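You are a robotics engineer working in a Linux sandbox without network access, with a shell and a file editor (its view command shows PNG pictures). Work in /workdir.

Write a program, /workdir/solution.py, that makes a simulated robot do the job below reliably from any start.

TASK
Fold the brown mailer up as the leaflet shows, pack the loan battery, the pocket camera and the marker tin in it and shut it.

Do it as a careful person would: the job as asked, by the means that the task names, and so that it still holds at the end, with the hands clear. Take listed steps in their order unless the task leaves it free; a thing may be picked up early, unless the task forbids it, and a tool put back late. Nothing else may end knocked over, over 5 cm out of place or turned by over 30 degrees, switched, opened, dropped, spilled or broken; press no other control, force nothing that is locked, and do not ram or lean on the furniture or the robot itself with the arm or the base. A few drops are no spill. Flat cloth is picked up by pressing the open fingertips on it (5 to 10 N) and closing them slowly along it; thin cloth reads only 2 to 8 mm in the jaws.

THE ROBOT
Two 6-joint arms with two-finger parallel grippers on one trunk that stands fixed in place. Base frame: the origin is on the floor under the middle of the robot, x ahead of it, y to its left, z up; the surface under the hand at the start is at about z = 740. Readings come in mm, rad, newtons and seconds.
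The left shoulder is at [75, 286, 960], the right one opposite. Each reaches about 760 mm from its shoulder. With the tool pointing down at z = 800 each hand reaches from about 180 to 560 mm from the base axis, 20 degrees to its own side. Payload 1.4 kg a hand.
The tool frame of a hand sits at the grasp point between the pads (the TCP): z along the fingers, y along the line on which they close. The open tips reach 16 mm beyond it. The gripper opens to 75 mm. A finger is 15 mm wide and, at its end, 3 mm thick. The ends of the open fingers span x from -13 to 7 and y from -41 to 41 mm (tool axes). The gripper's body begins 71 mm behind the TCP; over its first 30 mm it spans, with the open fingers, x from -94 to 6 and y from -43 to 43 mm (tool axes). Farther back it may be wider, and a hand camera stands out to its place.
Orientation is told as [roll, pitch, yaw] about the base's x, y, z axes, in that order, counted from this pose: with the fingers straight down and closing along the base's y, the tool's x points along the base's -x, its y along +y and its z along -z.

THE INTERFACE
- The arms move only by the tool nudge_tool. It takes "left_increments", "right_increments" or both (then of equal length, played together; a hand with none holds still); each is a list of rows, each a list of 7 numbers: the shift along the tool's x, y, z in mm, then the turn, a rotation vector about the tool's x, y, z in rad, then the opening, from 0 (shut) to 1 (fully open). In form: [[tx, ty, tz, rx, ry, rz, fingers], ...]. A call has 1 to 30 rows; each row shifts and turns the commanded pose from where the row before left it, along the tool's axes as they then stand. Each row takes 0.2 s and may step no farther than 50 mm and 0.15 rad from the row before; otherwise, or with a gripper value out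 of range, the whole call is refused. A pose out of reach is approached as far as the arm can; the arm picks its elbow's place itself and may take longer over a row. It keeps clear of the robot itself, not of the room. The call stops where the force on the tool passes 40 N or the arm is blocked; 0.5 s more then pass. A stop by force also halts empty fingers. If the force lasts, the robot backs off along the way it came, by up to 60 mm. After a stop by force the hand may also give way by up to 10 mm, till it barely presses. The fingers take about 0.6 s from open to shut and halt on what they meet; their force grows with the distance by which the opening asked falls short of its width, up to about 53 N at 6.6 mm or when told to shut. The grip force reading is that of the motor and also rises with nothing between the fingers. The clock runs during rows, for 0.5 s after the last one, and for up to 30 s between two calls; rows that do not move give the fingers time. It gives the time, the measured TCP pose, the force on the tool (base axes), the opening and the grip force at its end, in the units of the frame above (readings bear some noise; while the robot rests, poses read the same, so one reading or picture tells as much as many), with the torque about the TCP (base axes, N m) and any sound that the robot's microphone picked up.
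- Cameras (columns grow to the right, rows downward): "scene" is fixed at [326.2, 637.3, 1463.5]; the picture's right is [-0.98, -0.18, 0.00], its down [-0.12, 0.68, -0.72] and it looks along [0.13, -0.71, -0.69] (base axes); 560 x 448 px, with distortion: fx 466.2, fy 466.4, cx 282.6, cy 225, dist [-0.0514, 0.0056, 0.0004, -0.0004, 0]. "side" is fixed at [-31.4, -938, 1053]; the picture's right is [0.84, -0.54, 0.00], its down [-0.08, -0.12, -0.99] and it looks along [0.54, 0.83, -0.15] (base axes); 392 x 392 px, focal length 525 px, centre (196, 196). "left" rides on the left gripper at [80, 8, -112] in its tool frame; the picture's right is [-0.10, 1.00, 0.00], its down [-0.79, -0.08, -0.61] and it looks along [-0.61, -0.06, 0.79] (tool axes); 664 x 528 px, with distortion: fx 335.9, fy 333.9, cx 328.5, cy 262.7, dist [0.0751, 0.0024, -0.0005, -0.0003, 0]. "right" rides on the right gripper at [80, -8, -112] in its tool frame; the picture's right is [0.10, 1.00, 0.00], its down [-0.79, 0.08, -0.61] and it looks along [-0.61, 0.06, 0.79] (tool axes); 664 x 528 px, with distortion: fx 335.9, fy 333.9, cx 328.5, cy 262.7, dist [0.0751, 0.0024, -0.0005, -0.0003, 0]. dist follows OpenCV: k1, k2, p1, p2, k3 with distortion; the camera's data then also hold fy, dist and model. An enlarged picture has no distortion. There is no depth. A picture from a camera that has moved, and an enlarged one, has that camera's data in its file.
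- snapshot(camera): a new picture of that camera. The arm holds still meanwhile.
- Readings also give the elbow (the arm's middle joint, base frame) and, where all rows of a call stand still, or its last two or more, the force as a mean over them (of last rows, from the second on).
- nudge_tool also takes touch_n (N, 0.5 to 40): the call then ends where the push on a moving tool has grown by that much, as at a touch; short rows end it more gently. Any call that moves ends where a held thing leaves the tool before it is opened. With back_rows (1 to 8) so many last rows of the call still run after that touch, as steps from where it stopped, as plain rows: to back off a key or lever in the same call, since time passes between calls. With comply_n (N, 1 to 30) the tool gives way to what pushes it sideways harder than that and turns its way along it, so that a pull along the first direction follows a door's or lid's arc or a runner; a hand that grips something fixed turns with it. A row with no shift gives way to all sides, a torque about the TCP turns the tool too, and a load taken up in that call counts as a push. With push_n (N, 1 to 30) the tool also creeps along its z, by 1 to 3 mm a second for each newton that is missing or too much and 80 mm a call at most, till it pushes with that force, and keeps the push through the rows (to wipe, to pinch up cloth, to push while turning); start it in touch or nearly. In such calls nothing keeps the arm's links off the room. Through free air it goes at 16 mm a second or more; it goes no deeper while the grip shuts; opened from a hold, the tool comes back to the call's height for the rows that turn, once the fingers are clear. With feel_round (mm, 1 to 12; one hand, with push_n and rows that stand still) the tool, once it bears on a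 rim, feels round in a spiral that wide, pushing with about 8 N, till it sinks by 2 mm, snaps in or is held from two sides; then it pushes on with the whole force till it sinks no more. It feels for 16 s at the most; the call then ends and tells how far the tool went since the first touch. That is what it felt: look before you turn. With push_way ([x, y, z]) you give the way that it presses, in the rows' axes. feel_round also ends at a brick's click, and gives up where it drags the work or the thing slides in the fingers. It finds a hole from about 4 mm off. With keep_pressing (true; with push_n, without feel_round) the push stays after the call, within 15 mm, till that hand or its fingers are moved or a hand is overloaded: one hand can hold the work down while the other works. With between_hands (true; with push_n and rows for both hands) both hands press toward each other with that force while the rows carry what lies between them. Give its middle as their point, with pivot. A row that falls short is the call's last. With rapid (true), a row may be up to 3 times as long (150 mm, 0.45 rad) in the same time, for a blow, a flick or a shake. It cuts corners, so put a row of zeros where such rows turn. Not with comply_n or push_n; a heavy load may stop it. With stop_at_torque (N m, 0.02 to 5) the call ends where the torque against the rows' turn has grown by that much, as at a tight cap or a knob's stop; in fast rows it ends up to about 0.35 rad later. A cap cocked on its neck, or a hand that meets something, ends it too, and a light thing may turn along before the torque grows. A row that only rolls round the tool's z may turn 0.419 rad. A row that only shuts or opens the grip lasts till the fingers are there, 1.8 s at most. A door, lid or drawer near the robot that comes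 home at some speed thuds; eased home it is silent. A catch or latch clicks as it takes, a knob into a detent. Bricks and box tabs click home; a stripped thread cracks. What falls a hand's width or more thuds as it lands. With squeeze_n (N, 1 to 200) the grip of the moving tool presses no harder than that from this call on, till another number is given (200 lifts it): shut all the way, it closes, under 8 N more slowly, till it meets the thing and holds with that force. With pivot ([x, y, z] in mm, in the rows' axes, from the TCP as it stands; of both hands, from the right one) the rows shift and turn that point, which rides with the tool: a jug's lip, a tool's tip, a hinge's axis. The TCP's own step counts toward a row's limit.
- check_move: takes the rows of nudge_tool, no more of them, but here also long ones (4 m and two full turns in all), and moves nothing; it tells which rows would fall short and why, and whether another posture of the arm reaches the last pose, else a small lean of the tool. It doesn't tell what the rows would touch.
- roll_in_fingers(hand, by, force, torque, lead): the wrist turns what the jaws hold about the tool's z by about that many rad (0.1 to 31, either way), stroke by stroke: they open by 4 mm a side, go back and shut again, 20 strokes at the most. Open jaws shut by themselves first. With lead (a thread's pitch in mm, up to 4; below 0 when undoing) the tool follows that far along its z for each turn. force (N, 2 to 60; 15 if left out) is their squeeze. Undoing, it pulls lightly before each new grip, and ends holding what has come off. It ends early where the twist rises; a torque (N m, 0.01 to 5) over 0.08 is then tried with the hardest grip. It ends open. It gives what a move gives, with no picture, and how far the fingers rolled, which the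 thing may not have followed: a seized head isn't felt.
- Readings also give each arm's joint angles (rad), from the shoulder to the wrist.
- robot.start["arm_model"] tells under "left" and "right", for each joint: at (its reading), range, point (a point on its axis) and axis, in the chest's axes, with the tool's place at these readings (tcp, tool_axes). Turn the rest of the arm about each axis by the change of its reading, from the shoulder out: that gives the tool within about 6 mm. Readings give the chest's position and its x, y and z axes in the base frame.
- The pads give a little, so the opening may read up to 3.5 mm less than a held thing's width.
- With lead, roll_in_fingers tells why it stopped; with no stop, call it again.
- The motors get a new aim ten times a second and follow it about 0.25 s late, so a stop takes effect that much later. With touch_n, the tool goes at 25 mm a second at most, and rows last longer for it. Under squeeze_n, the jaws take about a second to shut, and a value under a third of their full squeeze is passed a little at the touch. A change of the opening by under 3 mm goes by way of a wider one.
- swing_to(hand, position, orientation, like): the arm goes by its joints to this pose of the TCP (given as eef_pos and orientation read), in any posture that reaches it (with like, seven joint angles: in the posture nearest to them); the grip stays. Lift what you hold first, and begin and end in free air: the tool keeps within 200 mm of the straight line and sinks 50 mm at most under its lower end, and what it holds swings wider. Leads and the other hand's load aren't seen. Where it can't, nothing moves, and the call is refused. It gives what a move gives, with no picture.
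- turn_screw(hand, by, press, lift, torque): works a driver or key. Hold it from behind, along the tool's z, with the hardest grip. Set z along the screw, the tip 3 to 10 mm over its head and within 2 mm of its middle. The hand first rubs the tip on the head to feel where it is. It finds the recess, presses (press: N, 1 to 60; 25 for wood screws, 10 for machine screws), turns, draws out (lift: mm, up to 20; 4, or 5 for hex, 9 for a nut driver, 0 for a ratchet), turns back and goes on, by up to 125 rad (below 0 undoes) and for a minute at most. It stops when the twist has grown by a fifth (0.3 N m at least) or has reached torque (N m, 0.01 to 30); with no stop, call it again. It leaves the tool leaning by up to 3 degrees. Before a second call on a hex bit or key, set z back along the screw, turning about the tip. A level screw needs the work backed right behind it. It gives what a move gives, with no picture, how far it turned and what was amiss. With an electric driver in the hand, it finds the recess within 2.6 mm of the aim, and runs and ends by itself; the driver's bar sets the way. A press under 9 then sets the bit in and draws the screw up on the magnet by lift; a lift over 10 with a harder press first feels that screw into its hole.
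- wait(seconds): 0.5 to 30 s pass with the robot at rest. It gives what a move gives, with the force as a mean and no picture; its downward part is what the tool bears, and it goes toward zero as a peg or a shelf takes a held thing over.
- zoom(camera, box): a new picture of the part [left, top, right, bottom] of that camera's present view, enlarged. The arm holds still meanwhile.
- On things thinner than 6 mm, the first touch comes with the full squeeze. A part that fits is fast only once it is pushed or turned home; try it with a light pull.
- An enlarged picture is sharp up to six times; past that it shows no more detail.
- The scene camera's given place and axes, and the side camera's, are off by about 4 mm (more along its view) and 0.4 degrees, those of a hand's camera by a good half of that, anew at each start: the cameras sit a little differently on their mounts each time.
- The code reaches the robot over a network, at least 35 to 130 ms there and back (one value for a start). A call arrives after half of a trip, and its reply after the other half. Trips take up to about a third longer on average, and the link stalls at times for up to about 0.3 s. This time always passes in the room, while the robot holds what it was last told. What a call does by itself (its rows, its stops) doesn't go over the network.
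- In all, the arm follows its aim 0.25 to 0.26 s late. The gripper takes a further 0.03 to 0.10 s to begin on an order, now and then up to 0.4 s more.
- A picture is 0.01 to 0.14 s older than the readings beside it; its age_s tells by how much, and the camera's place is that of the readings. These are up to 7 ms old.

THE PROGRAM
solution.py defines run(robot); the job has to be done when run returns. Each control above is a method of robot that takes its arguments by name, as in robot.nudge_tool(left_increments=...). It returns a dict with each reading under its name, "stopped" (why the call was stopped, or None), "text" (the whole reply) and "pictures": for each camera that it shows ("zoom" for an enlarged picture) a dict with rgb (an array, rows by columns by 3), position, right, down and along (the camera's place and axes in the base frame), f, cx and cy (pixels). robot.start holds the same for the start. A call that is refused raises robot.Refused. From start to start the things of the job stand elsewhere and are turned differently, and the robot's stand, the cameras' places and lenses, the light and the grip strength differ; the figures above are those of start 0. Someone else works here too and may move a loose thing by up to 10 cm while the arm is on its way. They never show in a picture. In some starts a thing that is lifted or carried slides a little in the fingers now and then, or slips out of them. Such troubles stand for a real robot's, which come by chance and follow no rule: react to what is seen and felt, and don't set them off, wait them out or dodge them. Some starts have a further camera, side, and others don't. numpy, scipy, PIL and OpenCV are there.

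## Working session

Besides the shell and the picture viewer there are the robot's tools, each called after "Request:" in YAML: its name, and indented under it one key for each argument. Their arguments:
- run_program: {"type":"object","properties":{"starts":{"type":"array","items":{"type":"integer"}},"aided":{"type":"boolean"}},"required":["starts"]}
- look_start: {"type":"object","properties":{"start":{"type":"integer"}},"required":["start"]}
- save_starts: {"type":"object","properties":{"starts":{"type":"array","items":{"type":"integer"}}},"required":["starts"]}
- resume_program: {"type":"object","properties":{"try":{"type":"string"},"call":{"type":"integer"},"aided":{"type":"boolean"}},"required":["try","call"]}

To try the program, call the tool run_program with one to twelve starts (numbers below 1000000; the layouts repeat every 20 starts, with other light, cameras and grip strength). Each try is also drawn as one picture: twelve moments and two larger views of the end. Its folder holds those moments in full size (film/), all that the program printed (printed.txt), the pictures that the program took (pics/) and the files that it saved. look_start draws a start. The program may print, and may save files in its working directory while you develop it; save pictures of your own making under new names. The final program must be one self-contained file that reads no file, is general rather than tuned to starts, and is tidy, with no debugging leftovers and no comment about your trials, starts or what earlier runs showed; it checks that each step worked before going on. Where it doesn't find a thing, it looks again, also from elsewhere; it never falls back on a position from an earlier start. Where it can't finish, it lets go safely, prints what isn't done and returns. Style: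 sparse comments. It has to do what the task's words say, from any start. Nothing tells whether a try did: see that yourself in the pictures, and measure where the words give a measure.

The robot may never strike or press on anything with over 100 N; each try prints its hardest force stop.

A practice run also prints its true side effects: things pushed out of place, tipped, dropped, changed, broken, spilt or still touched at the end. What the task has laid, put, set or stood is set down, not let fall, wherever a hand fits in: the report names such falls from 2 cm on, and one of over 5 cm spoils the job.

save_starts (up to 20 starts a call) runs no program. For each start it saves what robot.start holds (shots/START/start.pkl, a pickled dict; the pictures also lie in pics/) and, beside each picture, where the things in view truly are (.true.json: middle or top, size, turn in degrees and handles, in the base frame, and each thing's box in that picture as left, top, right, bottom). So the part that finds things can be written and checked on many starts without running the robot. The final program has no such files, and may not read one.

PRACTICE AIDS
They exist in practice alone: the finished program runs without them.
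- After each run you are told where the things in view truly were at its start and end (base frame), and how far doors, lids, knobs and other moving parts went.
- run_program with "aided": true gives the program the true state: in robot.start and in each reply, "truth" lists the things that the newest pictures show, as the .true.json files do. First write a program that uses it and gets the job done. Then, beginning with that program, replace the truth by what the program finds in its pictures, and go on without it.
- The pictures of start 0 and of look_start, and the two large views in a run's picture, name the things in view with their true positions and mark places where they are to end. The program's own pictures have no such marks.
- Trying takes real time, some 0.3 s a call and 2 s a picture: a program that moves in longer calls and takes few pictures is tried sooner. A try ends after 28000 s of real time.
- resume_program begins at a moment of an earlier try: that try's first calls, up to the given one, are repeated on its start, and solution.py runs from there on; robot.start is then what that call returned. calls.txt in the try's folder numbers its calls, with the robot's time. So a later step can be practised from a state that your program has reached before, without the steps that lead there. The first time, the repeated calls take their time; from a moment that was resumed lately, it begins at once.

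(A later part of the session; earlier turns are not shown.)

```bash
cd /workdir/dev; wc -l [a-k]_*.py devtools.py; cat build.py; cat g_bench.py
```

```text
   154 a_kin.py
    77 b_model.py
   167 c_vision.py
   252 d_rig.py
    80 e_setup.py
   186 f_track.py
   248 g_bench.py
   454 h_items.py
   360 i_fold.py
   163 j_shut.py
   142 k_job.py
   135 devtools.py
  2418 total
import sys,glob
parts=sorted(glob.glob('/workdir/dev/[a-k]_*.py'))
src=''.join(open(p).read() for p in parts)
open('/workdir/dev/lib.py','w').write(src)
if len(sys.argv)>1:
    if sys.argv[1]=='final': open('/workdir/solution.py','w').write(src)
    else: open('/workdir/solution.py','w').write(src+'\n'+open('/workdir/dev/devtools.py').read()+'\n'+open('/workdir/dev/'+sys.argv[1]).read())


# ---------------------------------------------------------------- working at the mailer
# Side s is +1 for the right hand, which works at +u, and -1 for the left. Moves are written for the right hand
# and mirrored for the left. An attitude is (heading, lean, twist) in degrees; heading 0 points along v, 90 along -u.

HAND = {1: 'right', -1: 'left'}


def way(angle):
    return vec(np.cos(np.radians(angle)), np.sin(np.radians(angle)))


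def shut_fingers():
    """Points on the outside of the shut fingers, in the tool frame."""
    z = np.r_[15.6, 14, np.arange(12, -58, -2.0)]
    back = np.interp(-z, [-15.6, -12, 10, 40, 58], [-6, -10, -32, -62, -90])
    half = np.interp(-z, [-15.6, -12, 10, 40, 58], [2.4, 3.8, 7.7, 20, 30])
    return np.vstack([np.column_stack([6 + t * (back - 6), s * half, z]) for t in np.linspace(0, 1, 6) for s in (1, -1)])


FINGERS = shut_fingers()
PAD = vec(4, 0, 15.6)
MARK = {1: '+', -1: '-'}


class Bench:
    def __init__(self, rig, place):
        self.rig, self.place, self.home = rig, place, place
        self.angles = dict.fromkeys(NAMES[1:], 0.0)
        self.locked = []
        self.holds = {}
        self.table = None
        self.things, self.shapes, self.fallen = {}, {}, set()

    def tip(self, s, point, attitude, contact=TIP):
        heading, lean, twist, outward = (*attitude, 0)[:4]
        R = self.place[:3, :3] @ rot([0, s * np.radians(outward), 0]) @ leaning(90 + s * heading, lean, s * twist)
        return pose(R, apply(self.place, np.multiply(point, [s, 1, 1])) - R @ np.multiply(contact, [1, s, 1]))

    def behind(self, s, panel, angles, spot, attitude, force=0.0, fixed='base', face=-1):
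        """The pose and push with which the shut fingers bear on a panel's outer face, their tip behind a spot of it."""
        frames = panel_frames(angles)
        F = self.place @ inv(frames[fixed]) @ frames[panel]
        T = self.tip(s, (0, 0, 0), attitude)
        T = shifted(T, apply(F, [s * spot[0], spot[1], CARD / 2]) - apply(T, TIP))
        points = apply(inv(F) @ T, FINGERS)
        depth = (-face * (points[inside(PANELS[panel][3], points), 2] - CARD / 2)).max() + CARD / 2
        return shifted(T, face * depth * F[:3, 2]), -face * force * F[:3, 2]

    def push(self, s, *force):
        return self.place[:3, :3] @ np.multiply(force, [s, 1, 1])

    def reached(self, s, contact=TIP):
        return apply(inv(self.place) @ self.rig[HAND[s]].pose, np.multiply(contact, [1, s, 1])) * [s, 1, 1]

    def go(self, s, *stops, **pace):
        self.rig.move(HAND[s], *stops, **pace)

    def bring(self, s, T, grip=None, above=30, clear=110):
        """Takes a hand over the top to a pose; it travels at the given height above the table at least."""
        rig, hand = self.rig, HAND[s]
        grip = rig[hand].grip if grip is None else grip
        self.holds.pop(s, None)
        now, over = rig[hand].target, shifted(T, above * UP)
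        up, down = raised(now, clear), raised(over, clear)
        path = rig.line(hand, FREE, up)
        if rig[hand].lost:
            rig.play({hand: path})
            rig.settle(hand)
            path = []
        rig.play({hand: path + rig.sweep(hand, down, grip, up) + [(X, grip, FREE) for X in between(down, over, 25)]})
        rig.settle(hand)
        if above:
            rig.move(hand, T, step=12)

    def shift(self, s, *by, **pace):
        self.holds.pop(s, None)
        self.go(s, FREE, shifted(self.rig[HAND[s]].target, self.push(s, *by)), **pace)

    def hold(self, s, spot, attitude, clear=110, grip=0.0, force=15):
        """Presses the card down with the fingertips."""
        if self.holds.get(s) != spot:
            self.bring(s, self.tip(s, (*spot, CARD + 1.0), attitude, PAD), grip, 15, clear)
            self.holds[s] = spot
        if self.rig[HAND[s]].push[2] != -force:
            self.go(s, -force * UP)
            note('hold', s, self.reached(s, PAD) - [*spot, CARD])

    def pinch(self, s, squeeze=40):
        """Shuts the fingers on card."""
        width = self.rig.grasp(HAND[s], squeeze)
        show(self, 'pinched %.1f' % width)
        if width < 0.5:
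            raise Mishap('the fingers missed the card')

    def watch(self, s, attitude=(62, 36), distance=340):
        """Takes a hand out of the way, to where its camera has the mailer in view."""
        arm = self.rig[HAND[s]]
        R = leaning(s * attitude[0], attitude[1])
        T = pose(R, np.clip(self.place[:3, 3], (370, -60, 0), (450, 60, TABLE)) + [10, 15 * s, 50]
                 - R @ (distance * unit([-0.36, 0, 1]) + arm.mount[:3, 3]))
        if gap(T, arm.target)[0] > 25:
            self.bring(s, T, 1.0, 0, 130)

    def park(self):
        self.holds = {}
        self.rig.play({hand: self.rig.sweep(hand, parked(hand)) for hand in HANDS})
        for hand in HANDS:
            self.rig.settle(hand)

    def let_go(self):
        """Draws both hands back along their fingers, opening them a little first if they pinch."""
        self.holds = {}
        for s, hand in HAND.items():
            arm = self.rig[hand]
            if self.reached(s)[2] < 230:
                grip = min(1.0, self.rig.width(hand) / 75 + 0.15) if self.rig.width(hand) > 0.5 else 0.0
                try:
                    self.go(s, FREE, grip, shifted(arm.target @ pose(p=[0, 0, -55]), 15 * UP), step=12)
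                except Mishap:
                    pass

    def inspect(self, ranges={}):
        """Measures the mailer anew; creases named in ranges may have come to lie anywhere in them."""
        free = [s for s in HAND if s not in self.holds]
        try:
            for s in sorted(free, key=lambda s: self.reached(s)[0]):
                self.watch(s)
        except Mishap:
            self.let_go()
            self.park()
        views = [self.rig.look('scene', apply(self.place, [0, 30, 40]), 230)] + [self.rig.look(HAND[s]) for s in free]
        ranges = {name: ranges[name] for name in ranges if name not in self.locked}
        self.place, self.angles, errors = track(views, self.place, self.angles, ranges, self.locked)

    def ensure(self, what, done, act, ranges, tries=3, needed=True):
        """Acts till the measured crease angles say that it is done."""
        for _ in range(tries):
            if done(self.angles):
                return
            note('STEP', what)
            try:
                realign(self)
                act()
            except Mishap as mishap:
                print('While trying to ' + what + ':', mishap)
                self.let_go()
            self.inspect(ranges)
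        if needed and not done(self.angles):
            raise Unfinished('could not ' + what)


def between(A, B, step):
    n = int(np.ceil(gap(A, B)[0] / step))
    return [blend(A, B, (i + 1) / n) for i in range(n)]


def heading_to(hand, p):
    return np.degrees(np.arctan2(p[1] - 300 * SIDE[hand], p[0] - 60))


def distance_to(hand, p):
    return np.hypot(p[0] - 60, p[1] - 300 * SIDE[hand])


# ---------------------------------------------------------------- sliding the blank

DRAG_SPOTS = [vec(s * u, v, CARD) for s in (1, -1) for u, v in ((178, 0), (122, 0), (60, -77), (115, -72), (115, 75), (105, 165), (50, 222))]


def on_the_way(start, goal, t):
    """The blank's pose part of the way to a goal, turning about its middle."""
    a, b = apply(start, BLANK_MIDDLE), apply(goal, BLANK_MIDDLE)
    yaw = yaw_of(start) + t * wrap(yaw_of(goal) - yaw_of(start))
    return planar(*(a + t * (b - a))[:2], yaw) @ pose(p=-BLANK_MIDDLE)


def drag_lean(hand, p):
    return np.interp(distance_to(hand, p), (240, 330, 455, 575), (-12, 0, 0, 38))


def drag_pose(hand, p):
    R = leaning(heading_to(hand, p), drag_lean(hand, p))
    return pose(R, p - R @ PAD)


def drag_room(left, right, edge):
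    """How much room two pressing fingertips have to spare, in mm."""
    spare = [left[1] - right[1] - 130, np.linalg.norm(left - right) - 220]
    for hand, p in zip(HANDS, (left, right)):
        ahead, aside = way(heading_to(hand, p))
        camera = p[0] - way(drag_lean(hand, p)) @ (106, 155) * ahead - 24 * abs(aside)
        spare += [p[0] - edge - 25, 575 - distance_to(hand, p), distance_to(hand, p) - 235, p[0] - 235, camera - 172]
    return min(spare)


def outward_room(hand, track):
    """Fingers that lean ever farther while they push outward dig in; so far out they may only come nearer."""
    far = distance_to(hand, np.transpose(track))
    return np.where(far - np.minimum.accumulate(far) > 12, 460 - far, np.inf)


def plan_drag(start, goal, edge):
    """The two spots that carry the blank farthest toward the goal, and the share of the way."""
    shares, best = np.linspace(0, 1, 21), (0, 0, None)
    tracks = [[apply(on_the_way(start, goal, t), spot) for t in shares] for spot in DRAG_SPOTS]
    for a, left in zip(DRAG_SPOTS, tracks):
        for b, right in zip(DRAG_SPOTS, tracks):
            room = [drag_room(p, q, edge) for p, q in zip(left, right)]
            room = np.minimum.accumulate(np.minimum(room, np.minimum(outward_room('left', left), outward_room('right', right))))
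            if room[0] > 0:
                last = (room > 0).sum() - 1
                best = max(best, (shares[last], min(room[last], 40) + np.linalg.norm(a - b) / 5, (a, b)), key=lambda x: x[:2])
    return best[2], best[0]


def drag(bench, goal, edge, press=4.5, friction=0.75):
    """Presses two fingertips on the blank and slides it toward the goal; they slip a little, so they aim beyond it."""
    rig, start = bench.rig, bench.place
    goal = on_the_way(start, goal, 1.08)
    spots, share = plan_drag(start, goal, edge)
    if not share:
        raise Unfinished('the blank cannot be reached with both hands')

    def tracks(count):
        return np.array([[apply(on_the_way(start, goal, t), spot) for t in np.linspace(0, share, count)] for spot in spots])
    points = tracks(int(np.linalg.norm(np.diff(tracks(41), axis=1), axis=2).sum(1).max() / 14) + 3)
    steps = np.diff(points, axis=1)
    pushes = steps / np.maximum(np.linalg.norm(steps, axis=2), 2)[..., None] * friction * press - press * UP
    first = {hand: drag_pose(hand, p) for hand, p in zip(HANDS, points[:, 0])}
    bench.park()
    rig.play({hand: rig.sweep(hand, shifted(first[hand], 70 * UP), 0.0) for hand in HANDS})
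    rig.play({hand: rig.line(hand, shifted(first[hand], 15 * UP), first[hand], -press * UP, step=14) for hand in HANDS})
    try:
        for i in range(0, steps.shape[1], 10):
            rig.play({hand: [(drag_pose(hand, p), 0.0, f) for p, f in zip(P[i + 1:i + 11], F[i:i + 10])]
                      for hand, P, F in zip(HANDS, points, pushes)})
            if max(gap(rig[hand].pose, rig[hand].target)[0] for hand in HANDS) > 25:
                break
    finally:
        ends = np.array([apply(rig[hand].pose, PAD) for hand in HANDS])
        done = np.linalg.norm(points - ends[:, None], axis=2).sum(0).argmin() / steps.shape[1]
        bench.place = on_the_way(start, goal, 0.9 * share * done)
        note('drag', spots, share, done, ends - points[:, -1])
    lifted = {hand: shifted(drag_pose(hand, vec(*p[:2], TABLE)), 70 * UP) for hand, p in zip(HANDS, ends)}
    rig.play({hand: rig.line(hand, (shifted(lifted[hand], -66 * UP), FREE), lifted[hand]) for hand in HANDS})
    bench.park()
```

```bash
cd /workdir/dev; cat i_fold.py
```

```text
# ---------------------------------------------------------------- folding

LID_ATTITUDE = (78, 76, -90)
FRONT_ATTITUDE = (45, 38, 45)
EAR_KEYS = {'front': ((-18, 25, 33, -80), (20, 28, 35, -80), (60, 55, 45, -80), (110, 75, 57, -90), (148, 80, 60, -90)),
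            'back': ((-18, 95, 48, -90), (45, 75, 50, -90), (100, 58, 57, -90), (148, 50, 58, -90))}
ROLL_FROM_RAISED = ((35, 15, 55), (50, 25, 48), (65, 32, 42), (80, 40, 35), (90, 50, 25), (90, 60, 10))
ROLL_FROM_FLAT = ((25, 0, 62), (37, 0, 56), (50, 0, 50), (65, 2, 43), (80, 5, 36), (90, 15, 30), (90, 30, 25), (90, 45, 18),
                  (90, 60, 10))


def rolled(angles, s):
    return angles['top' + MARK[s]] + angles['inner' + MARK[s]]


def hold_flap(bench, s, force=15):
    bench.hold(s, (135, 0), (55, 42, -45), 45, 0.0, force)


def straddle(bench, s):
    """Holds the box with the fingers wide apart, so that it cannot turn."""
    bench.hold(s, (100, 1), (0, 37, 0), 90, 0.92)


def catch_flap(bench, s, v, force):
    """Pushes on a side flap's edge and carries it up by friction, till the crease of the wall top gives."""
    def at(angle, radius):
        out, up = way(angle)
        return bench.tip(s, (95.7 + radius * out, v, radius * up), (0, 0, 0))

    def press(angle, along, lift=0.0):
        out, up = way(angle)
        return bench.push(s, -along * out - lift * up, 0, lift * out - along * up)
    bench.bring(s, at(0, 115), 0.0, 12)
    bench.go(s, -2 * UP, (at(0, 108.5), press(0, force, -2)), step=12)
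    bench.go(s, *[(at(a, r), press(a, f, 0.3)) for a, r, f in ((5, 107, force), (15, 105, force), (22, 103, 2.6), (30, 99, 2.3), (40, 93, 2))],
             step=4)
    bench.go(s, (at(25, 112), FREE), at(25, 135), step=10)
    bench.angles['top' + MARK[s]] = 15


def lift_flap(bench, s, *holder):
    tries = itertools.cycle(((22, 3.0), (5, 3.6), (30, 2.6), (-12, 4.0)))

    def act():
        bench.hold(-s, *holder)
        catch_flap(bench, s, *next(tries))
    bench.ensure('lift a side flap', lambda a: rolled(a, s) > 12, act, {'top' + MARK[s]: (0, 50)}, 12)


def pinch_flap(bench, s):
    """Takes hold of a raised side flap; returns the hand's pose."""
    T = bench.tip(s, (174, 0, 27), (90, 45, -90))
    bench.bring(s, T @ pose(p=[0, 0, -35]), 0.8, 10)
    bench.go(s, T, step=12)
    bench.pinch(s, 50)
    return T


def beside_lid(bench, s):
    bench.bring(s, bench.tip(s, (155, 152, 32), LID_ATTITUDE), 0.0, 25, 60)


def slip_under_lid(bench, s):
    bench.go(s, *[bench.tip(s, (u, v, 32), LID_ATTITUDE) for u, v in ((125, 168), (90, 175), (62, 175))], step=12)


def prop_up(bench, s):
    """One hand tilts the blank about its front edge, so that the other can slip its fingers under the lid."""
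    pinch = pinch_flap(bench, s)

    def tilted(angle, back=0.0, lift=0.0):
        turned = about(apply(bench.place, [0, -103, 0]), bench.place[:3, 0] * np.radians(angle)) @ pinch
        return shifted(turned, bench.push(s, 0, -back, lift))
    beside_lid(bench, -s)
    bench.go(s, tilted(29, 10, 10), step=8, turn=0.05)
    show(bench, 'lifted')
    slip_under_lid(bench, -s)
    bench.go(s, tilted(14, 10), tilted(8), step=6, turn=0.04)
    bench.go(s, 0.7, tilted(8) @ pose(p=[0, 0, -60]), step=12)
    show(bench, 'propped')


def under_lid(bench, s, crease, angle, force=0.0):
    """The pose and push with which the fingers turn the lid, and all up to the crease, about that crease."""
    if crease == 'front':
        return bench.behind(s, 'lid', {crease: angle}, (60, 155), LID_ATTITUDE, force, 'front')
    T, push = bench.behind(s, 'lid', {crease: angle}, (60, np.interp(angle, (60, 110), (158, 136))), LID_ATTITUDE, force)
    return shifted(T, max(0, TABLE + 32 - apply(T, TIP)[2]) * UP), push


def bend_by_lid(bench, s, crease, start, most, end, force, seconds):
    bench.go(s, *[under_lid(bench, s, crease, a, force) for a in range(start, most + 1, 4)], step=13)
    show(bench, crease + ' over')
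    bench.rig.wait(seconds)
    bench.go(s, *[under_lid(bench, s, crease, a) for a in np.linspace(most - 8, end, 10)], step=16)


def start_creases(bench, s):
    """Gives the front and the back crease a first bend, so that the walls stand off the table. The fingers stay under the lid."""
    lift_flap(bench, -s, (10, 22), (85, 50, -90))
    prop_up(bench, -s)
    if bench.angles['front'] < 15:
        bench.hold(-s, (-10, -71), (55, 34, 30))
        bend_by_lid(bench, s, 'front', 18, 80, 15, 0.5, 5)
        bench.angles['front'] = 33
    bench.hold(-s, *BASE_HOLD, 50)
    bend_by_lid(bench, s, 'back', 34, 82, 18, 0.9, 3)
    bench.angles.update({'back': 38, 'wing' + MARK[s]: 19})
    bench.holds[s] = 'lid'
    bench.shift(-s, 20, -15, 40)


def raise_back(bench, s):
    if s not in bench.holds and bench.angles['back'] < 30:
        start_creases(bench, s)
    hold_flap(bench, -s)
    if s not in bench.holds:
        beside_lid(bench, s)
        slip_under_lid(bench, s)
    bend_by_lid(bench, s, 'back', min(70, int(bench.angles['back'])), 160, 72, 0.9, 25)
    bench.angles.update(back=88, lid=6)
    bench.shift(s, 120, 0, 0)


def swing(bench, s, panel, spot, keys, force=0.0, step=8):
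    """Follows a panel round its crease with the shut fingers. Keys are (angle, heading, lean, twist)."""
    keys = np.array(keys, float)
    ways = np.vstack([np.linspace(a, b, int(np.ceil(abs(b - a).max() / 8)) + 1)[1:] for a, b in zip(keys, keys[1:])])
    bench.go(s, *[bench.behind(s, panel, {**bench.angles, panel: angle}, spot, attitude, force) for angle, *attitude in ways], step=step)


def raise_front(bench, s, u=-80):
    """Takes the front wall up by its edge, then over by its face."""
    bench.hold(-s, (122, 15), (55, 50, -70), 45)
    start = min(bench.angles['front'], 62)
    points = apply(inv(bench.place) @ bench.tip(s, (u, 0, 0), FRONT_ATTITUDE), FINGERS)
    rise = min(17.0, 51.7 * way(start)[1] - 6)
    ahead = points[abs(points[:, 2] - rise) < 2, 1].max()

    def at(angle, radius, press=0.0, lift=0.0):
        out, up = way(angle)
        return (bench.tip(s, (u, -51 - radius * out - ahead, radius * up - rise), FRONT_ATTITUDE),
                bench.push(s, 0, press * out + lift * up, lift * out - press * up))
    bench.bring(s, at(start - 2, 68)[0], 0.0, 20)
    bench.go(s, at(start, 51.7, 1.2, 0.2), *[at(a, 51.7, 0.8, 1.2) for a in np.arange(start + 8, 71, 8)], step=6)
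    swing(bench, s, 'front', (u, -92), ((70, *FRONT_ATTITUDE), (160, *FRONT_ATTITUDE)), 2.6, 6)
    show(bench, 'front over')
    bench.rig.wait(25)
    swing(bench, s, 'front', (u, -92), ((160, *FRONT_ATTITUDE), (70, *FRONT_ATTITUDE)), 0, 14)
    bench.angles['front'] = 88


def bend_wing(bench, s, goal):
    """Pinches a wing and turns it to an angle, from where it springs part of the way back."""
    name, lid = 'wing' + MARK[s], panel_frames(bench.angles)['lid']
    start = bench.angles[name]

    def at(angle, radius=13):
        out, up = way(angle)
        return bench.tip(s, apply(lid, [87.4 + radius * out, 150, CARD / 2 + radius * up]), (90 - angle, 66, 0), (-2, 0, 15.6))
    bench.bring(s, at(start, 58), 0.7, 10)
    bench.go(s, at(start), step=15)
    bench.pinch(s)
    bench.go(s, *[at(a) for a in np.linspace(start, goal, 8)])
    end = bench.angles[name] = start + 0.6 * (goal - start)
    bench.go(s, at(end), 0.25, at(end, 62))


def fold_ear(bench, s, wall):
    straddle(bench, -s)
    panel, keys = wall + ' ear' + MARK[s], EAR_KEYS[wall]
    spot = (129, 65 if wall == 'back' else -65)
    first = bench.behind(s, panel, {**bench.angles, panel: keys[0][0]}, spot, keys[0][1:])[0]
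    bench.bring(s, shifted(first, bench.push(s, 45, 0, 8)), 0.0, 20, 70)
    bench.go(s, first, step=12)
    swing(bench, s, panel, spot, keys, 0.4)
    show(bench, panel + ' over')
    bench.rig.wait(8)
    swing(bench, s, panel, spot, (keys[-1], keys[-2], (80, *keys[-2][1:])))
    bench.angles[panel] = 85
    bench.shift(s, 55, 0, 25)


def square_wall(bench, s, wall):
    """Pushes the front or the back wall upright."""
    straddle(bench, -s)
    panel, spot, attitude = ('front', (55, -92), FRONT_ATTITUDE) if wall == 'front' else ('lid', (55, 125), LID_ATTITUDE)
    first = bench.behind(s, panel, {wall: min(66, bench.angles[wall] - 12)}, spot, attitude)[0]
    aside = shifted(first, bench.push(s, 120, 0, 0) if wall == 'back' else 45 * UP)
    bench.bring(s, aside, 0.0, 0, 90)
    bench.go(s, first)
    bench.go(s, *[bench.behind(s, panel, {wall: a}, spot, attitude, f) for a, f in ((80, 0.4), (88, 1.0), (94, 1.6))], step=4)
    show(bench, wall + ' pushed')
    bench.rig.wait(4)
    bench.go(s, (first, FREE), aside, step=15)
    bench.angles[wall] = 86


def on_side(outer, turned, radius, off=0.0):
    """A point at some distance along the inner wall and off its outer face, and that face's normal."""
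    F = panel_frames({'outer+': outer, 'top+': min(turned, 90), 'inner+': max(turned - 90, 0)})['inner+']
    return apply(F, [152.6 + radius, -8, CARD / 2 - off]), -F[:3, 2]


def astride(outward):
    return 0, 35, 0, outward


BASE_HOLD = ((42, -3), (60, 35, 5))


def raise_side(bench, s):
    """Pinches the inner wall and pulls the outer wall up by it."""
    def at(outer, turned):
        return bench.tip(s, on_side(outer, turned, 32)[0], astride(90 - outer - turned))
    if bench.angles['outer' + MARK[s]] < 10:
        lift_flap(bench, s, *BASE_HOLD)
    bench.hold(-s, *BASE_HOLD)
    start = max(0, bench.angles['outer' + MARK[s]] - 5)
    bench.bring(s, at(start, 45 - start * 0.4) @ pose(p=[0, 0, -35]), 0.7, 10)
    bench.go(s, at(start, 45 - start * 0.4), step=12)
    bench.pinch(s)
    bench.go(s, *[at(a, 45 - a * 0.4) for a in np.linspace(start, 90, 10)], step=8)
    show(bench, 'raised')
    bench.go(s, at(70, 15), at(55, 20), step=10)
    bench.go(s, 0.5, at(55, 20) @ pose(p=[0, 0, -45]))
    bench.angles['outer' + MARK[s]] = 40


def rolling(bench, s, outer, turned, outward, spare=None, force=1.3):
    point, normal = on_side(outer, turned, np.interp(turned, (30, 60), (36, 31)), 1.5 if spare else 3.5)
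    width = 0 if spare is None else max(0, (96.5 + spare - point[0]) / way(outward)[0])
    return (bench.tip(s, point, astride(outward), (0, width / 2 + 1.2, 15.6)), width / 75,
            bench.push(s, *(-force * normal - [0.4, 0, 0])))


def roll_side(bench, s, keys):
    """The leading finger rolls the inner wall over, the other comes down outside; the jaws shut and draw the tab home."""
    rig, hand = bench.rig, HAND[s]
    bench.go(s, *[rolling(bench, s, *k) for k in keys], step=7)
    show(bench, 'over')
    bench.go(s, rolling(bench, s, 90, 62, 10, 20), step=3)
    bench.go(s, rolling(bench, s, 90, 66, 27, 20), rolling(bench, s, 90, 78, 26, 4, 1.6), step=3, turn=0.06)
    show(bench, 'astride', hand)
    bench.go(s, *[rolling(bench, s, 90, turned, outward, 3.5, 2.0)
                  for turned, outward in ((90, 22), (105, 16), (120, 11), (133, 7), (146, 4), (158, 2))], step=5)
    show(bench, 'down', hand)
    shut, clicks = bench.tip(s, (93.5, -5, 19), astride(0)), rig.clicks
    rig.play({hand: rig.line(hand, (shut, 0.12, FREE), step=3) + [(shut, 0.0, FREE)] * 8}, squeeze_n=50)
    for pull in (0, 6, 10):
        if rig.width(hand) > 8:
            rig.play({hand: [(shut, 0.0, pull * UP)] * 8})
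    show(bench, 'shut %.1f %s' % (rig.width(hand), bench.reached(s)), hand)
    rig.play({hand: [(shut, 0.0, -f * UP) for f in (0, 0, 0, 4, 8, 11, 14, 16, 18, 18)]}, squeeze_n=8)
    show(bench, 'drawn %.1f %s' % (rig.width(hand), bench.reached(s)), hand)
    bench.go(s, (bench.tip(s, (93.5, -5, bench.reached(s)[2]), astride(0)), FREE), 0.25)
    bench.shift(s, 0, -12, 60)
    bench.angles.update({'outer' + MARK[s]: 80, 'top' + MARK[s]: 80, 'inner' + MARK[s]: 80})
    if rig.clicks > clicks:
        locked(bench, s)


def locked(bench, s):
    names = [name + MARK[s] for name in ('outer', 'top', 'inner', 'front ear', 'back ear')]
    bench.angles.update(dict.fromkeys(names, 90.0))
    bench.locked += names


def clamp(bench, s, v=-18, height=32, lean=46, press=8):
    """Holds the box by a finished side wall."""
    if bench.holds.get(s) != height:
        bench.bring(s, bench.tip(s, (93.5, v, height), (0, lean, 0)), 0.35, 72 - height)
        bench.rig.grasp(HAND[s], 25)
        bench.go(s, -press * UP)
        bench.holds[s] = height


def unclamp(bench, s):
    if s in bench.holds:
        bench.go(s, FREE, 0.3)
        bench.shift(s, 0, -12, 60)


def roll_raised_side(bench, s):
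    bench.bring(s, shifted(rolling(bench, s, *ROLL_FROM_RAISED[0])[0], bench.push(s, 25, 0, -3)), 0.0, 25, 60)
    roll_side(bench, s, ROLL_FROM_RAISED)


def first_side(bench, s):
    outer = 'outer' + MARK[s]
    bench.ensure('raise the first side wall', lambda a: a[outer] > 28, lambda: raise_side(bench, s), side_ranges(s, 70, 60))
    bench.hold(-s, *BASE_HOLD)
    roll_raised_side(bench, s)


def second_side(bench, s):
    """The other hand tilts the box by its finished wall, so that the fingers get under the flat flap."""
    clamp(bench, -s, -5, 16, 35, 16)
    if bench.angles['outer' + MARK[s]] > 35:
        return roll_raised_side(bench, s)
    flat, first = bench.rig[HAND[-s]].target, rolling(bench, s, 16, 0, 66)[0]
    bench.bring(s, shifted(first, bench.push(s, 50, 0, 0)), 0.0, 20, 80)
    bench.go(-s, FREE, about(apply(bench.place, [-96.5 * s, 0, 0]), -s * bench.place[:3, 1] * np.radians(13)) @ flat, turn=0.04)
    show(bench, 'tilted')
    bench.go(s, first, step=12)
    bench.go(-s, flat, -16 * UP, turn=0.04)
    show(bench, 'under')
    roll_side(bench, s, ROLL_FROM_FLAT)


def side_ranges(s, outer, turned):
    return {'outer' + MARK[s]: (0, outer), 'top' + MARK[s]: (0, turned)}


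def fold_back(bench, s):
    wing = 'wing' + MARK[s]
    bench.ensure('start the front and back creases', lambda a: a['front'] > 14 and a['back'] > 22, lambda: start_creases(bench, s),
                 {'front': (0, 60), 'back': (0, 70), wing: (0, 50), 'top' + MARK[-s]: (0, 50)})
    bench.ensure('raise the back wall', lambda a: a['back'] > 78, lambda: raise_back(bench, s), {'back': (20, 110), wing: (0, 50)})


def straighten_wing(bench, s):
    straddle(bench, -s)
    bend_wing(bench, s, -14)


def fold_front_and_ears(bench, s):
    wing = 'wing' + MARK[s]
    bench.ensure('raise the front wall', lambda a: a['front'] > 78, lambda: raise_front(bench, s), {'front': (0, 115)})
    bench.angles[wing] = np.clip(bench.angles[wing], 12, 24)
    bench.ensure('straighten the wing', lambda a: a[wing] < 9, lambda: straighten_wing(bench, s), {wing: (-25, 50)}, 2, False)
    for side in (s, -s):
        for wall in ('front', 'back'):
            ear = wall + ' ear' + MARK[side]
            bench.ensure(f'fold the {HAND[side]} {wall} ear', lambda a: a[ear] > 70, lambda: fold_ear(bench, side, wall),
                         {wall: (65, 105), ear: (0, 120)})
        if side == s:
            straddle(bench, s)
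            bench.shift(-s, 0, -40, 70)
    for wall in ('front', 'back'):
        bench.ensure(f'square the {wall} wall', lambda a: a[wall] > 85, lambda: square_wall(bench, -s, wall), {wall: (65, 105)}, 2, False)
    bench.shift(s, 0, -40, 70)
    bench.inspect()


def fold_sides(bench, s):
    for side, act in ((-s, first_side), (s, second_side)):
        outer = 'outer' + MARK[side]
        bench.ensure(f'lock the {HAND[side]} side wall', lambda a: outer in bench.locked, lambda: act(bench, side),
                     side_ranges(side, 95, 180), 5, False)
        if bench.angles[outer] < 82 or rolled(bench.angles, side) < 165:
            raise Unfinished(f'could not lock the {HAND[side]} side wall')
        locked(bench, side)
        if side == -s:
            bench.shift(s, 25, -8, 50)
            bench.shift(s, 65, -4, 30)
    unclamp(bench, -s)
```

```bash
cd /workdir/dev; cat j_shut.py k_job.py; cat x11.py
```

```text
# ---------------------------------------------------------------- shutting

def fold_tuck(bench, s):
    """Pinches the tuck flap by its corner and turns it forward; a lid that has sunk is drawn up by it."""
    def at(angle, share=1.0):
        F = bench.place @ panel_frames({**bench.angles, 'lid': lid + share * (min(lid, 0) - 0.12 * (angle - tuck) - lid), 'tuck': angle})['tuck']
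        R = F[:3, :3] @ tool_axes([-s * 0.94, -0.34, 0], [0, -1, 0])
        return pose(R, apply(F, [s * 62, 220, CARD / 2]) - R @ TIP)
    lid, tuck = bench.angles['lid'], bench.angles['tuck']
    (clamp if lid < 20 else weigh_down)(bench, -s)
    bench.bring(s, at(tuck, 0) @ pose(p=[0, 0, -45]), 0.7, 0)
    bench.go(s, at(tuck, 0), step=15)
    bench.pinch(s)
    bench.go(s, *[at(tuck, share) for share in np.linspace(0, 1, 2 + int(abs(lid) / 8))])
    bench.go(s, *[at(a) for a in np.linspace(tuck, 90, 10)])
    show(bench, 'tuck over')
    bench.rig.wait(8)
    bench.go(s, *[at(a) for a in range(90, 49, -10)])
    bench.go(s, 0.2, at(50) @ pose(p=[0, 0, -60]))
    bench.angles.update(lid=0.2 * lid, tuck=50)


def fold_wing(bench, s):
    """The leading finger takes the wing round, the other passes behind the lid, and the jaws press the fold."""
    rig, hand, name = bench.rig, HAND[s], 'wing' + MARK[s]
    clamp(bench, -s)
    bench.ensure('start a wing', lambda a: a[name] > 22, lambda: bend_wing(bench, s, 70), {name: (-20, 70)})
    lid = panel_frames(bench.angles)['lid']

    def at(angle, radius, off, force=0.0, open_to=None):
        out, up = way(angle)
        point = apply(lid, [87.4 + radius * out + off * up, 143, radius * up - off * out])
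        width = 0 if open_to is None else radius * up - off * out + open_to
        return (bench.tip(s, point, (90, 66, 0), (-2, width / 2 + 1.2, 15.6)), width / 75,
                bench.push(s, *(force * lid[:3, :3] @ [-up, 0, out])))
    bench.bring(s, shifted(at(0, 65, 6)[0], bench.push(s, 0, -15, 0)), 0.0, 0, 90)
    bench.go(s, at(0, 60, 8), at(5, 33, 6), step=15)
    bench.go(s, *[at(a, 30, 2, 0.9) for a in (25, 40, 55)], step=7)
    bench.go(s, *[at(a, 29, 2, 1.3, 14) for a in (70, 85, 100, 115, 130)], step=6)
    shut = bench.tip(s, apply(lid, [62, 143, 4]), (90, 66, 0), (-2, 0, 15.6))
    rig.play({hand: rig.line(hand, at(140, 30, 2, 1.0, 9), (shut, 0.1, FREE), step=4) + [(shut, 0.0, FREE)] * 5}, squeeze_n=12)
    show(bench, 'wing shut %.1f' % rig.width(hand))
    bench.go(s, at(130, 30, 2, 0, 10), at(105, 36, 3, 0, 10), at(80, 40, 6, 0, 10), step=8)
    bench.shift(s, 45, 0, 15)
    bench.angles[name] = 94


def weigh_down(bench, s):
    """Holds the box by the front end of a side wall, out of the lid's way."""
    if bench.holds.get(s) != 'corner':
        bench.bring(s, bench.tip(s, (91, -41, 55), (88, 57, -90), (0, -2.4, 15.6)), 0.0, 20, 100)
        bench.go(s, -8 * UP)
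        note('corner', bench.reached(s, (0, -2.4, 15.6)))
        bench.holds[s] = 'corner'


def fork(bench, s, angles, panel, along, width, lean):
    """The open fingers stand astride the lid's front edge: one tip bears on the tuck flap or the lid, so far from that edge."""
    side = 1 if panel == 'tuck' else -1
    point = apply(panel_frames({**bench.angles, **angles})[panel], [15 * -s, 202.2 + side * along, 0]) + side * width / 2 * vec(0, *way(lean))
    R = bench.place[:3, :3] @ rot([np.radians(lean), 0, 0]) @ leaning(90 + s * 90, 44)
    return pose(R, apply(bench.place, point) - R @ [6, 0, 15.6]), width / 75


def steering(bench, s, back, lid, tuck, along=28, width=31, on_tuck=2.5, on_lid=1.4):
    angles = {'back': back, 'lid': lid, 'tuck': tuck}
    frames = panel_frames(angles)
    return (*fork(bench, s, angles, 'tuck', along, width, max(0, back + lid + tuck / 2 - 180)),
            bench.place[:3, :3] @ (on_tuck * frames['tuck'][:3, 2] + on_lid * frames['lid'][:3, 2]))


def tuck_in(bench, s, most=112):
    """One finger lowers the lid while the other keeps the tuck flap inside the front wall. Bent much farther, it would not hold."""
    back, lid, tuck = (bench.angles[name] for name in ('back', 'lid', 'tuck'))
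    weigh_down(bench, -s)
    bench.bring(s, steering(bench, s, back, lid, tuck - 12, 36, 50)[0], 50 / 75, 20, 225)
    bench.go(s, *[steering(bench, s, np.interp(t, (0, 0.3), (back, 91)), lid + (33 - lid) * t, tuck + (most - 6 - tuck) * t, 36 - 8 * t,
                           np.interp(t, (0.6, 1), (50, 31)), np.interp(t, (0, 0.6, 1), (0.3, 1.7, 2.4)), 1.2 * (t == 1))
                  for t in np.linspace(0, 1, 9)], step=14)
    lid, trim = 36, np.zeros(3)
    for _ in range(24):
        T, *rest = steering(bench, s, 91, lid, most)
        bench.go(s, (shifted(T, trim), *rest), step=4)
        miss = (T - bench.rig[HAND[s]].pose)[:3, 3] * [1, 0, 1]
        show(bench, 'steered %d %s %s' % (lid, miss, trim))
        trim = np.clip(trim + 0.7 * miss, -22, 22)
        if lid != 54 or np.linalg.norm(miss) < 2.5:
            lid += 6
        if lid > 72:
            break
    else:
        raise Mishap('the lid does not follow the fingers')

    def on_lid(lid, force, width=50, lean=10):
        return *fork(bench, s, {'back': 91, 'lid': lid}, 'lid', 28, width, lean), -force * UP
    bench.go(s, on_lid(74, 2, 35, 24), on_lid(76, 2), step=4)
    bench.angles.update(back=91, lid=76, tuck=97)
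    show(bench, 'entered, opened')
    lift_off(bench, -s)
    bench.go(s, *[on_lid(a, f) for a, f in ((82, 3), (87, 4), (90, 6), (91, 9))], step=3)
    hold_shut(bench, s)


def lift_off(bench, s):
    if bench.holds.get(s) == 'corner':
        bench.shift(s, 12, 0, 12, step=8)
        bench.shift(s, 40, 0, 30)


def lid_gap(bench):
    """Looks along the box from both sides: how far the lid's front corner stands above the far wall, in mm."""
    gaps = []
    for s in HAND:
        bench.watch(s, (80, 51))
        view = bench.rig.look(HAND[s])
        column = [(-87 * s, v, z) for v in (-44, -40) for z in range(52, 76)]
        gaps.append(is_card(view.colours(view.project(apply(bench.place, column)[None]))).sum() / 2 - 4.5)
    note('gaps', gaps)
    return min(gaps)


def hold_shut(bench, s):
    """Keeps the lid down till its crease has taken a set, and gives it time to show whether it stays."""
    bench.angles.update(back=91, lid=90, tuck=90)
    show(bench, 'pressed')
    bench.rig.wait(30)
    bench.shift(s, 0, 0, 45, step=5)
    show(bench, 'released')
    bench.rig.wait(10)
    if lid_gap(bench) > 6:
        bench.angles.update(lid=55, tuck=48)


def press_lid(bench, s):
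    def at(lid, force=0.0):
        return bench.behind(s, 'lid', {**bench.angles, 'back': 91, 'lid': lid}, (10, 186), (60, 35, 0), force)
    bench.bring(s, at(min(bench.angles['lid'], 84) - 6)[0], 0.0, 15, 130)
    bench.go(s, *[at(a, f) for a, f in ((82, 2), (87, 3), (90, 6), (91, 9))], step=3)
    hold_shut(bench, s)


def fold_wings(bench, s):
    for side in (s, -s):
        name = 'wing' + MARK[side]
        bench.ensure(f'fold the {HAND[side]} wing', lambda a: a[name] > 88, lambda: fold_wing(bench, side), {name: (0, 125)})
        if side == s:
            unclamp(bench, -s)
            bench.inspect()


def shut_lid(bench, s):
    for _ in range(4):
        bench.ensure('fold the tuck flap', lambda a: a['tuck'] > 35 and a['lid'] < 22, lambda: fold_tuck(bench, s),
                     {'lid': (-15, 60), 'tuck': (0, 80)})
        if bench.holds.get(-s) != 'corner':
            unclamp(bench, -s)
            bench.inspect()
        bench.ensure('tuck the flap in', lambda a: a['lid'] > 68, lambda: tuck_in(bench, s), {'lid': (0, 95), 'tuck': (0, 110)}, 1, False)
        if bench.angles['lid'] > 68:
            return bench.ensure('press the lid shut', lambda a: lid_gap(bench) < 3.5, lambda: press_lid(bench, s), {'lid': (50, 95)})
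    raise Unfinished('could not tuck the flap in')


# ---------------------------------------------------------------- the job

SLOTS = {'battery': (-1, 50.5, 3), 'camera': (1, 52.5, 4), 'tin': (1, 2, 8)}


def slide_to(bench, goal, zones):
    """Clears the way and drags the mailer to the goal; it turns where it has room to."""
    for attempt in range(8):
        distance, angle = gap(bench.place, goal)
        if distance < 10 + attempt and angle < 0.05 + 0.008 * attempt:
            return
        stop = goal
        if angle > 0.7:
            middle = apply(goal, BLANK_MIDDLE)
            stop = shifted(goal, [min(0, bench.table.edge + 165 - middle[0]), 0, 0])
        swept = [(on_the_way(bench.place, stop, t), 1, BLANK_ZONES) for t in np.linspace(0, 1, 13)]
        clear_zones(bench, swept, zones)
        try:
            drag(bench, stop, bench.table.edge)
        except Mishap as mishap:
            print('While trying to slide the mailer:', mishap)
            bench.let_go()
        bench.inspect()
    if gap(bench.place, goal)[0] > 25 or gap(bench.place, goal)[1] > 0.15:
        raise Unfinished('could not slide the mailer into place')


def realign(bench):
    """Brings the mailer back to where it is worked on: by a finished wall, or under the fingertips."""
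    rig, angles = bench.rig, bench.angles
    u, v, *_, yaw = difference(inv(bench.home) @ bench.place)
    walls = [s for s in HAND if 'outer' + MARK[s] in bench.locked]
    if abs(u) < 30 and abs(v) < 20 and abs(yaw) < 0.14 or 12 < angles['back'] < 55:
        return
    if not walls and max(angles['outer+'], angles['outer-']) > 12:
        return
    note('realign', round(u), round(v), round(yaw * 57))
    bench.let_go()
    if angles['back'] < 55:
        return slide_to(bench, bench.home, [])
    if walls:
        sides, press = [min(walls, key=lambda s: distance_to(HAND[s], apply(bench.place, [150 * s, 0, 0])))], 0
        bench.watch(-sides[0])
        clamp(bench, sides[0], press=0)
    else:
        sides, press = list(HAND), 5
        for s in sides:
            hold_flap(bench, s, press)
    shares, paths = np.linspace(0, 1.05, int((np.hypot(u, v) + 140 * abs(yaw)) / 9) + 3), {}
    for hand in map(HAND.get, sides):
        poses = [blend(bench.place, bench.home, t) @ inv(bench.place) @ rig[hand].target for t in shares]
        push = max(0.8, 0.65 * press) * unit(poses[-1][:3, 3] - poses[0][:3, 3]) - press * UP
        paths[hand] = [(T, 0.0, push) for T in poses] + [(poses[-1], 0.0, -press * UP)]
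    rig.play(paths)
    bench.place = bench.home
    bench.let_go()
    bench.inspect()


def packed(bench, name):
    u, v, _ = np.abs(apply(inv(bench.place) @ bench.things[name], footprint(bench.shapes[name]))).max(0)
    return u < 92 and v < 54


def pack(bench, name):
    """Sets a thing down in its slot, with the hand leaning away from the lid and from the nearer side wall."""
    locate(bench, name)
    for _ in range(3):
        if not grasps(bench, name, bench.things[name], True):
            move_aside(bench, name, [(bench.place, 1, ((-170, 170, -90, 110),))])
            locate(bench, name)
    if not grasps(bench, name, bench.things[name], True):
        raise Mishap('it cannot be grasped')
    _, s, turn, lean = grasps(bench, name, bench.things[name], True)[0]
    side, u, v = SLOTS[name]
    v -= 9 * way(turn)[0] * (name == 'camera')
    place = bench.place @ planar(side * u, v, np.radians(90 - turn), CARD)
    carry(bench, name, (s, turn, lean), place, True, -4 * side * (u > 20))
    bench.shift(s, 15, -25, 25)


def pack_all(bench):
    for name in THINGS:
        for _ in range(4):
            bench.inspect()
            try:
                pack(bench, name)
                show(bench, 'packed ' + name)
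                break
            except Mishap as mishap:
                print('While trying to pack the ' + name + ':', mishap)
                bench.let_go()
            for s in HAND:
                go_round(bench, s)
        else:
            raise Unfinished('could not pack the ' + name)
    bench.inspect()


def set_up(bench):
    """Finds the mat and the things; returns the side that leads in folding, and where to fold the back and the rest."""
    rig = bench.rig
    views = [rig.look('scene')]
    for hand in HANDS:
        views += [view for x in (380, 600) for *_, view in take_views(rig, hand, vec(x, 240 * SIDE[hand], TABLE), ((340, 0, 0),))]
    table = bench.table = Table(views, bench.place)
    for name in THINGS:
        fits = [(fit, view) for view in views[1:] for fit in [find_thing(bench, view, name)] if fit is not None]
        if fits:
            bench.things[name], _, bench.shapes[name] = max(fits, key=lambda x: x[0][1] - gap(x[0][0], x[1].place)[0] / 1500)[0]
    for name in THINGS:
        if name not in bench.things:
            locate(bench, name)
    y = np.clip(table.middle / 4, -15, 25)
    first, second = (planar(x, y, -np.pi / 2) for x in (np.clip(405, table.edge + 100, table.edge + 150), max(405, table.edge + 72)))
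    return 1 if table.middle < -30 else -1, first, second


def prepare(bench):
    s, first, second = set_up(bench)
    note('table', bench.table.edge, bench.table.right, bench.table.left, s, first[:2, 3])
    slide_to(bench, first, [(first, s, BACK_ZONES), (second, s, SIDE_ZONES)])
    clear_zones(bench, [(bench.place, s, BACK_ZONES)], [(second, s, SIDE_ZONES)])
    clear_zones(bench, [(bench.place, s, BACK_ZONES), (bench.place, s, SIDE_ZONES)][:1 + (gap(first, second)[0] < 15)])
    bench.place = resurvey(bench.rig, bench.place)
    bench.home = first
    anchor(bench)
    bench.inspect()
    return s, second


def fold_and_pack(bench, s, second):
    fold_back(bench, s)
    bench.home = second
    clear_zones(bench, [(second if gap(bench.place, second)[0] > 20 else bench.place, s, SIDE_ZONES)])
    fold_front_and_ears(bench, s)
    fold_sides(bench, s)
    pack_all(bench)
    fold_wings(bench, s)
    shut_lid(bench, -s)
def run(robot):
    def job():
        spy=fresh(robot); rig=Rig(spy); b=Bench(rig,survey(rig)); anchor(b)
        s,second=prepare(b); b.lead,b.second=s,second; save(b,'prepared'); show(b,'prepared')
        fold_and_pack(b,s,second)
    guarded(job)
```

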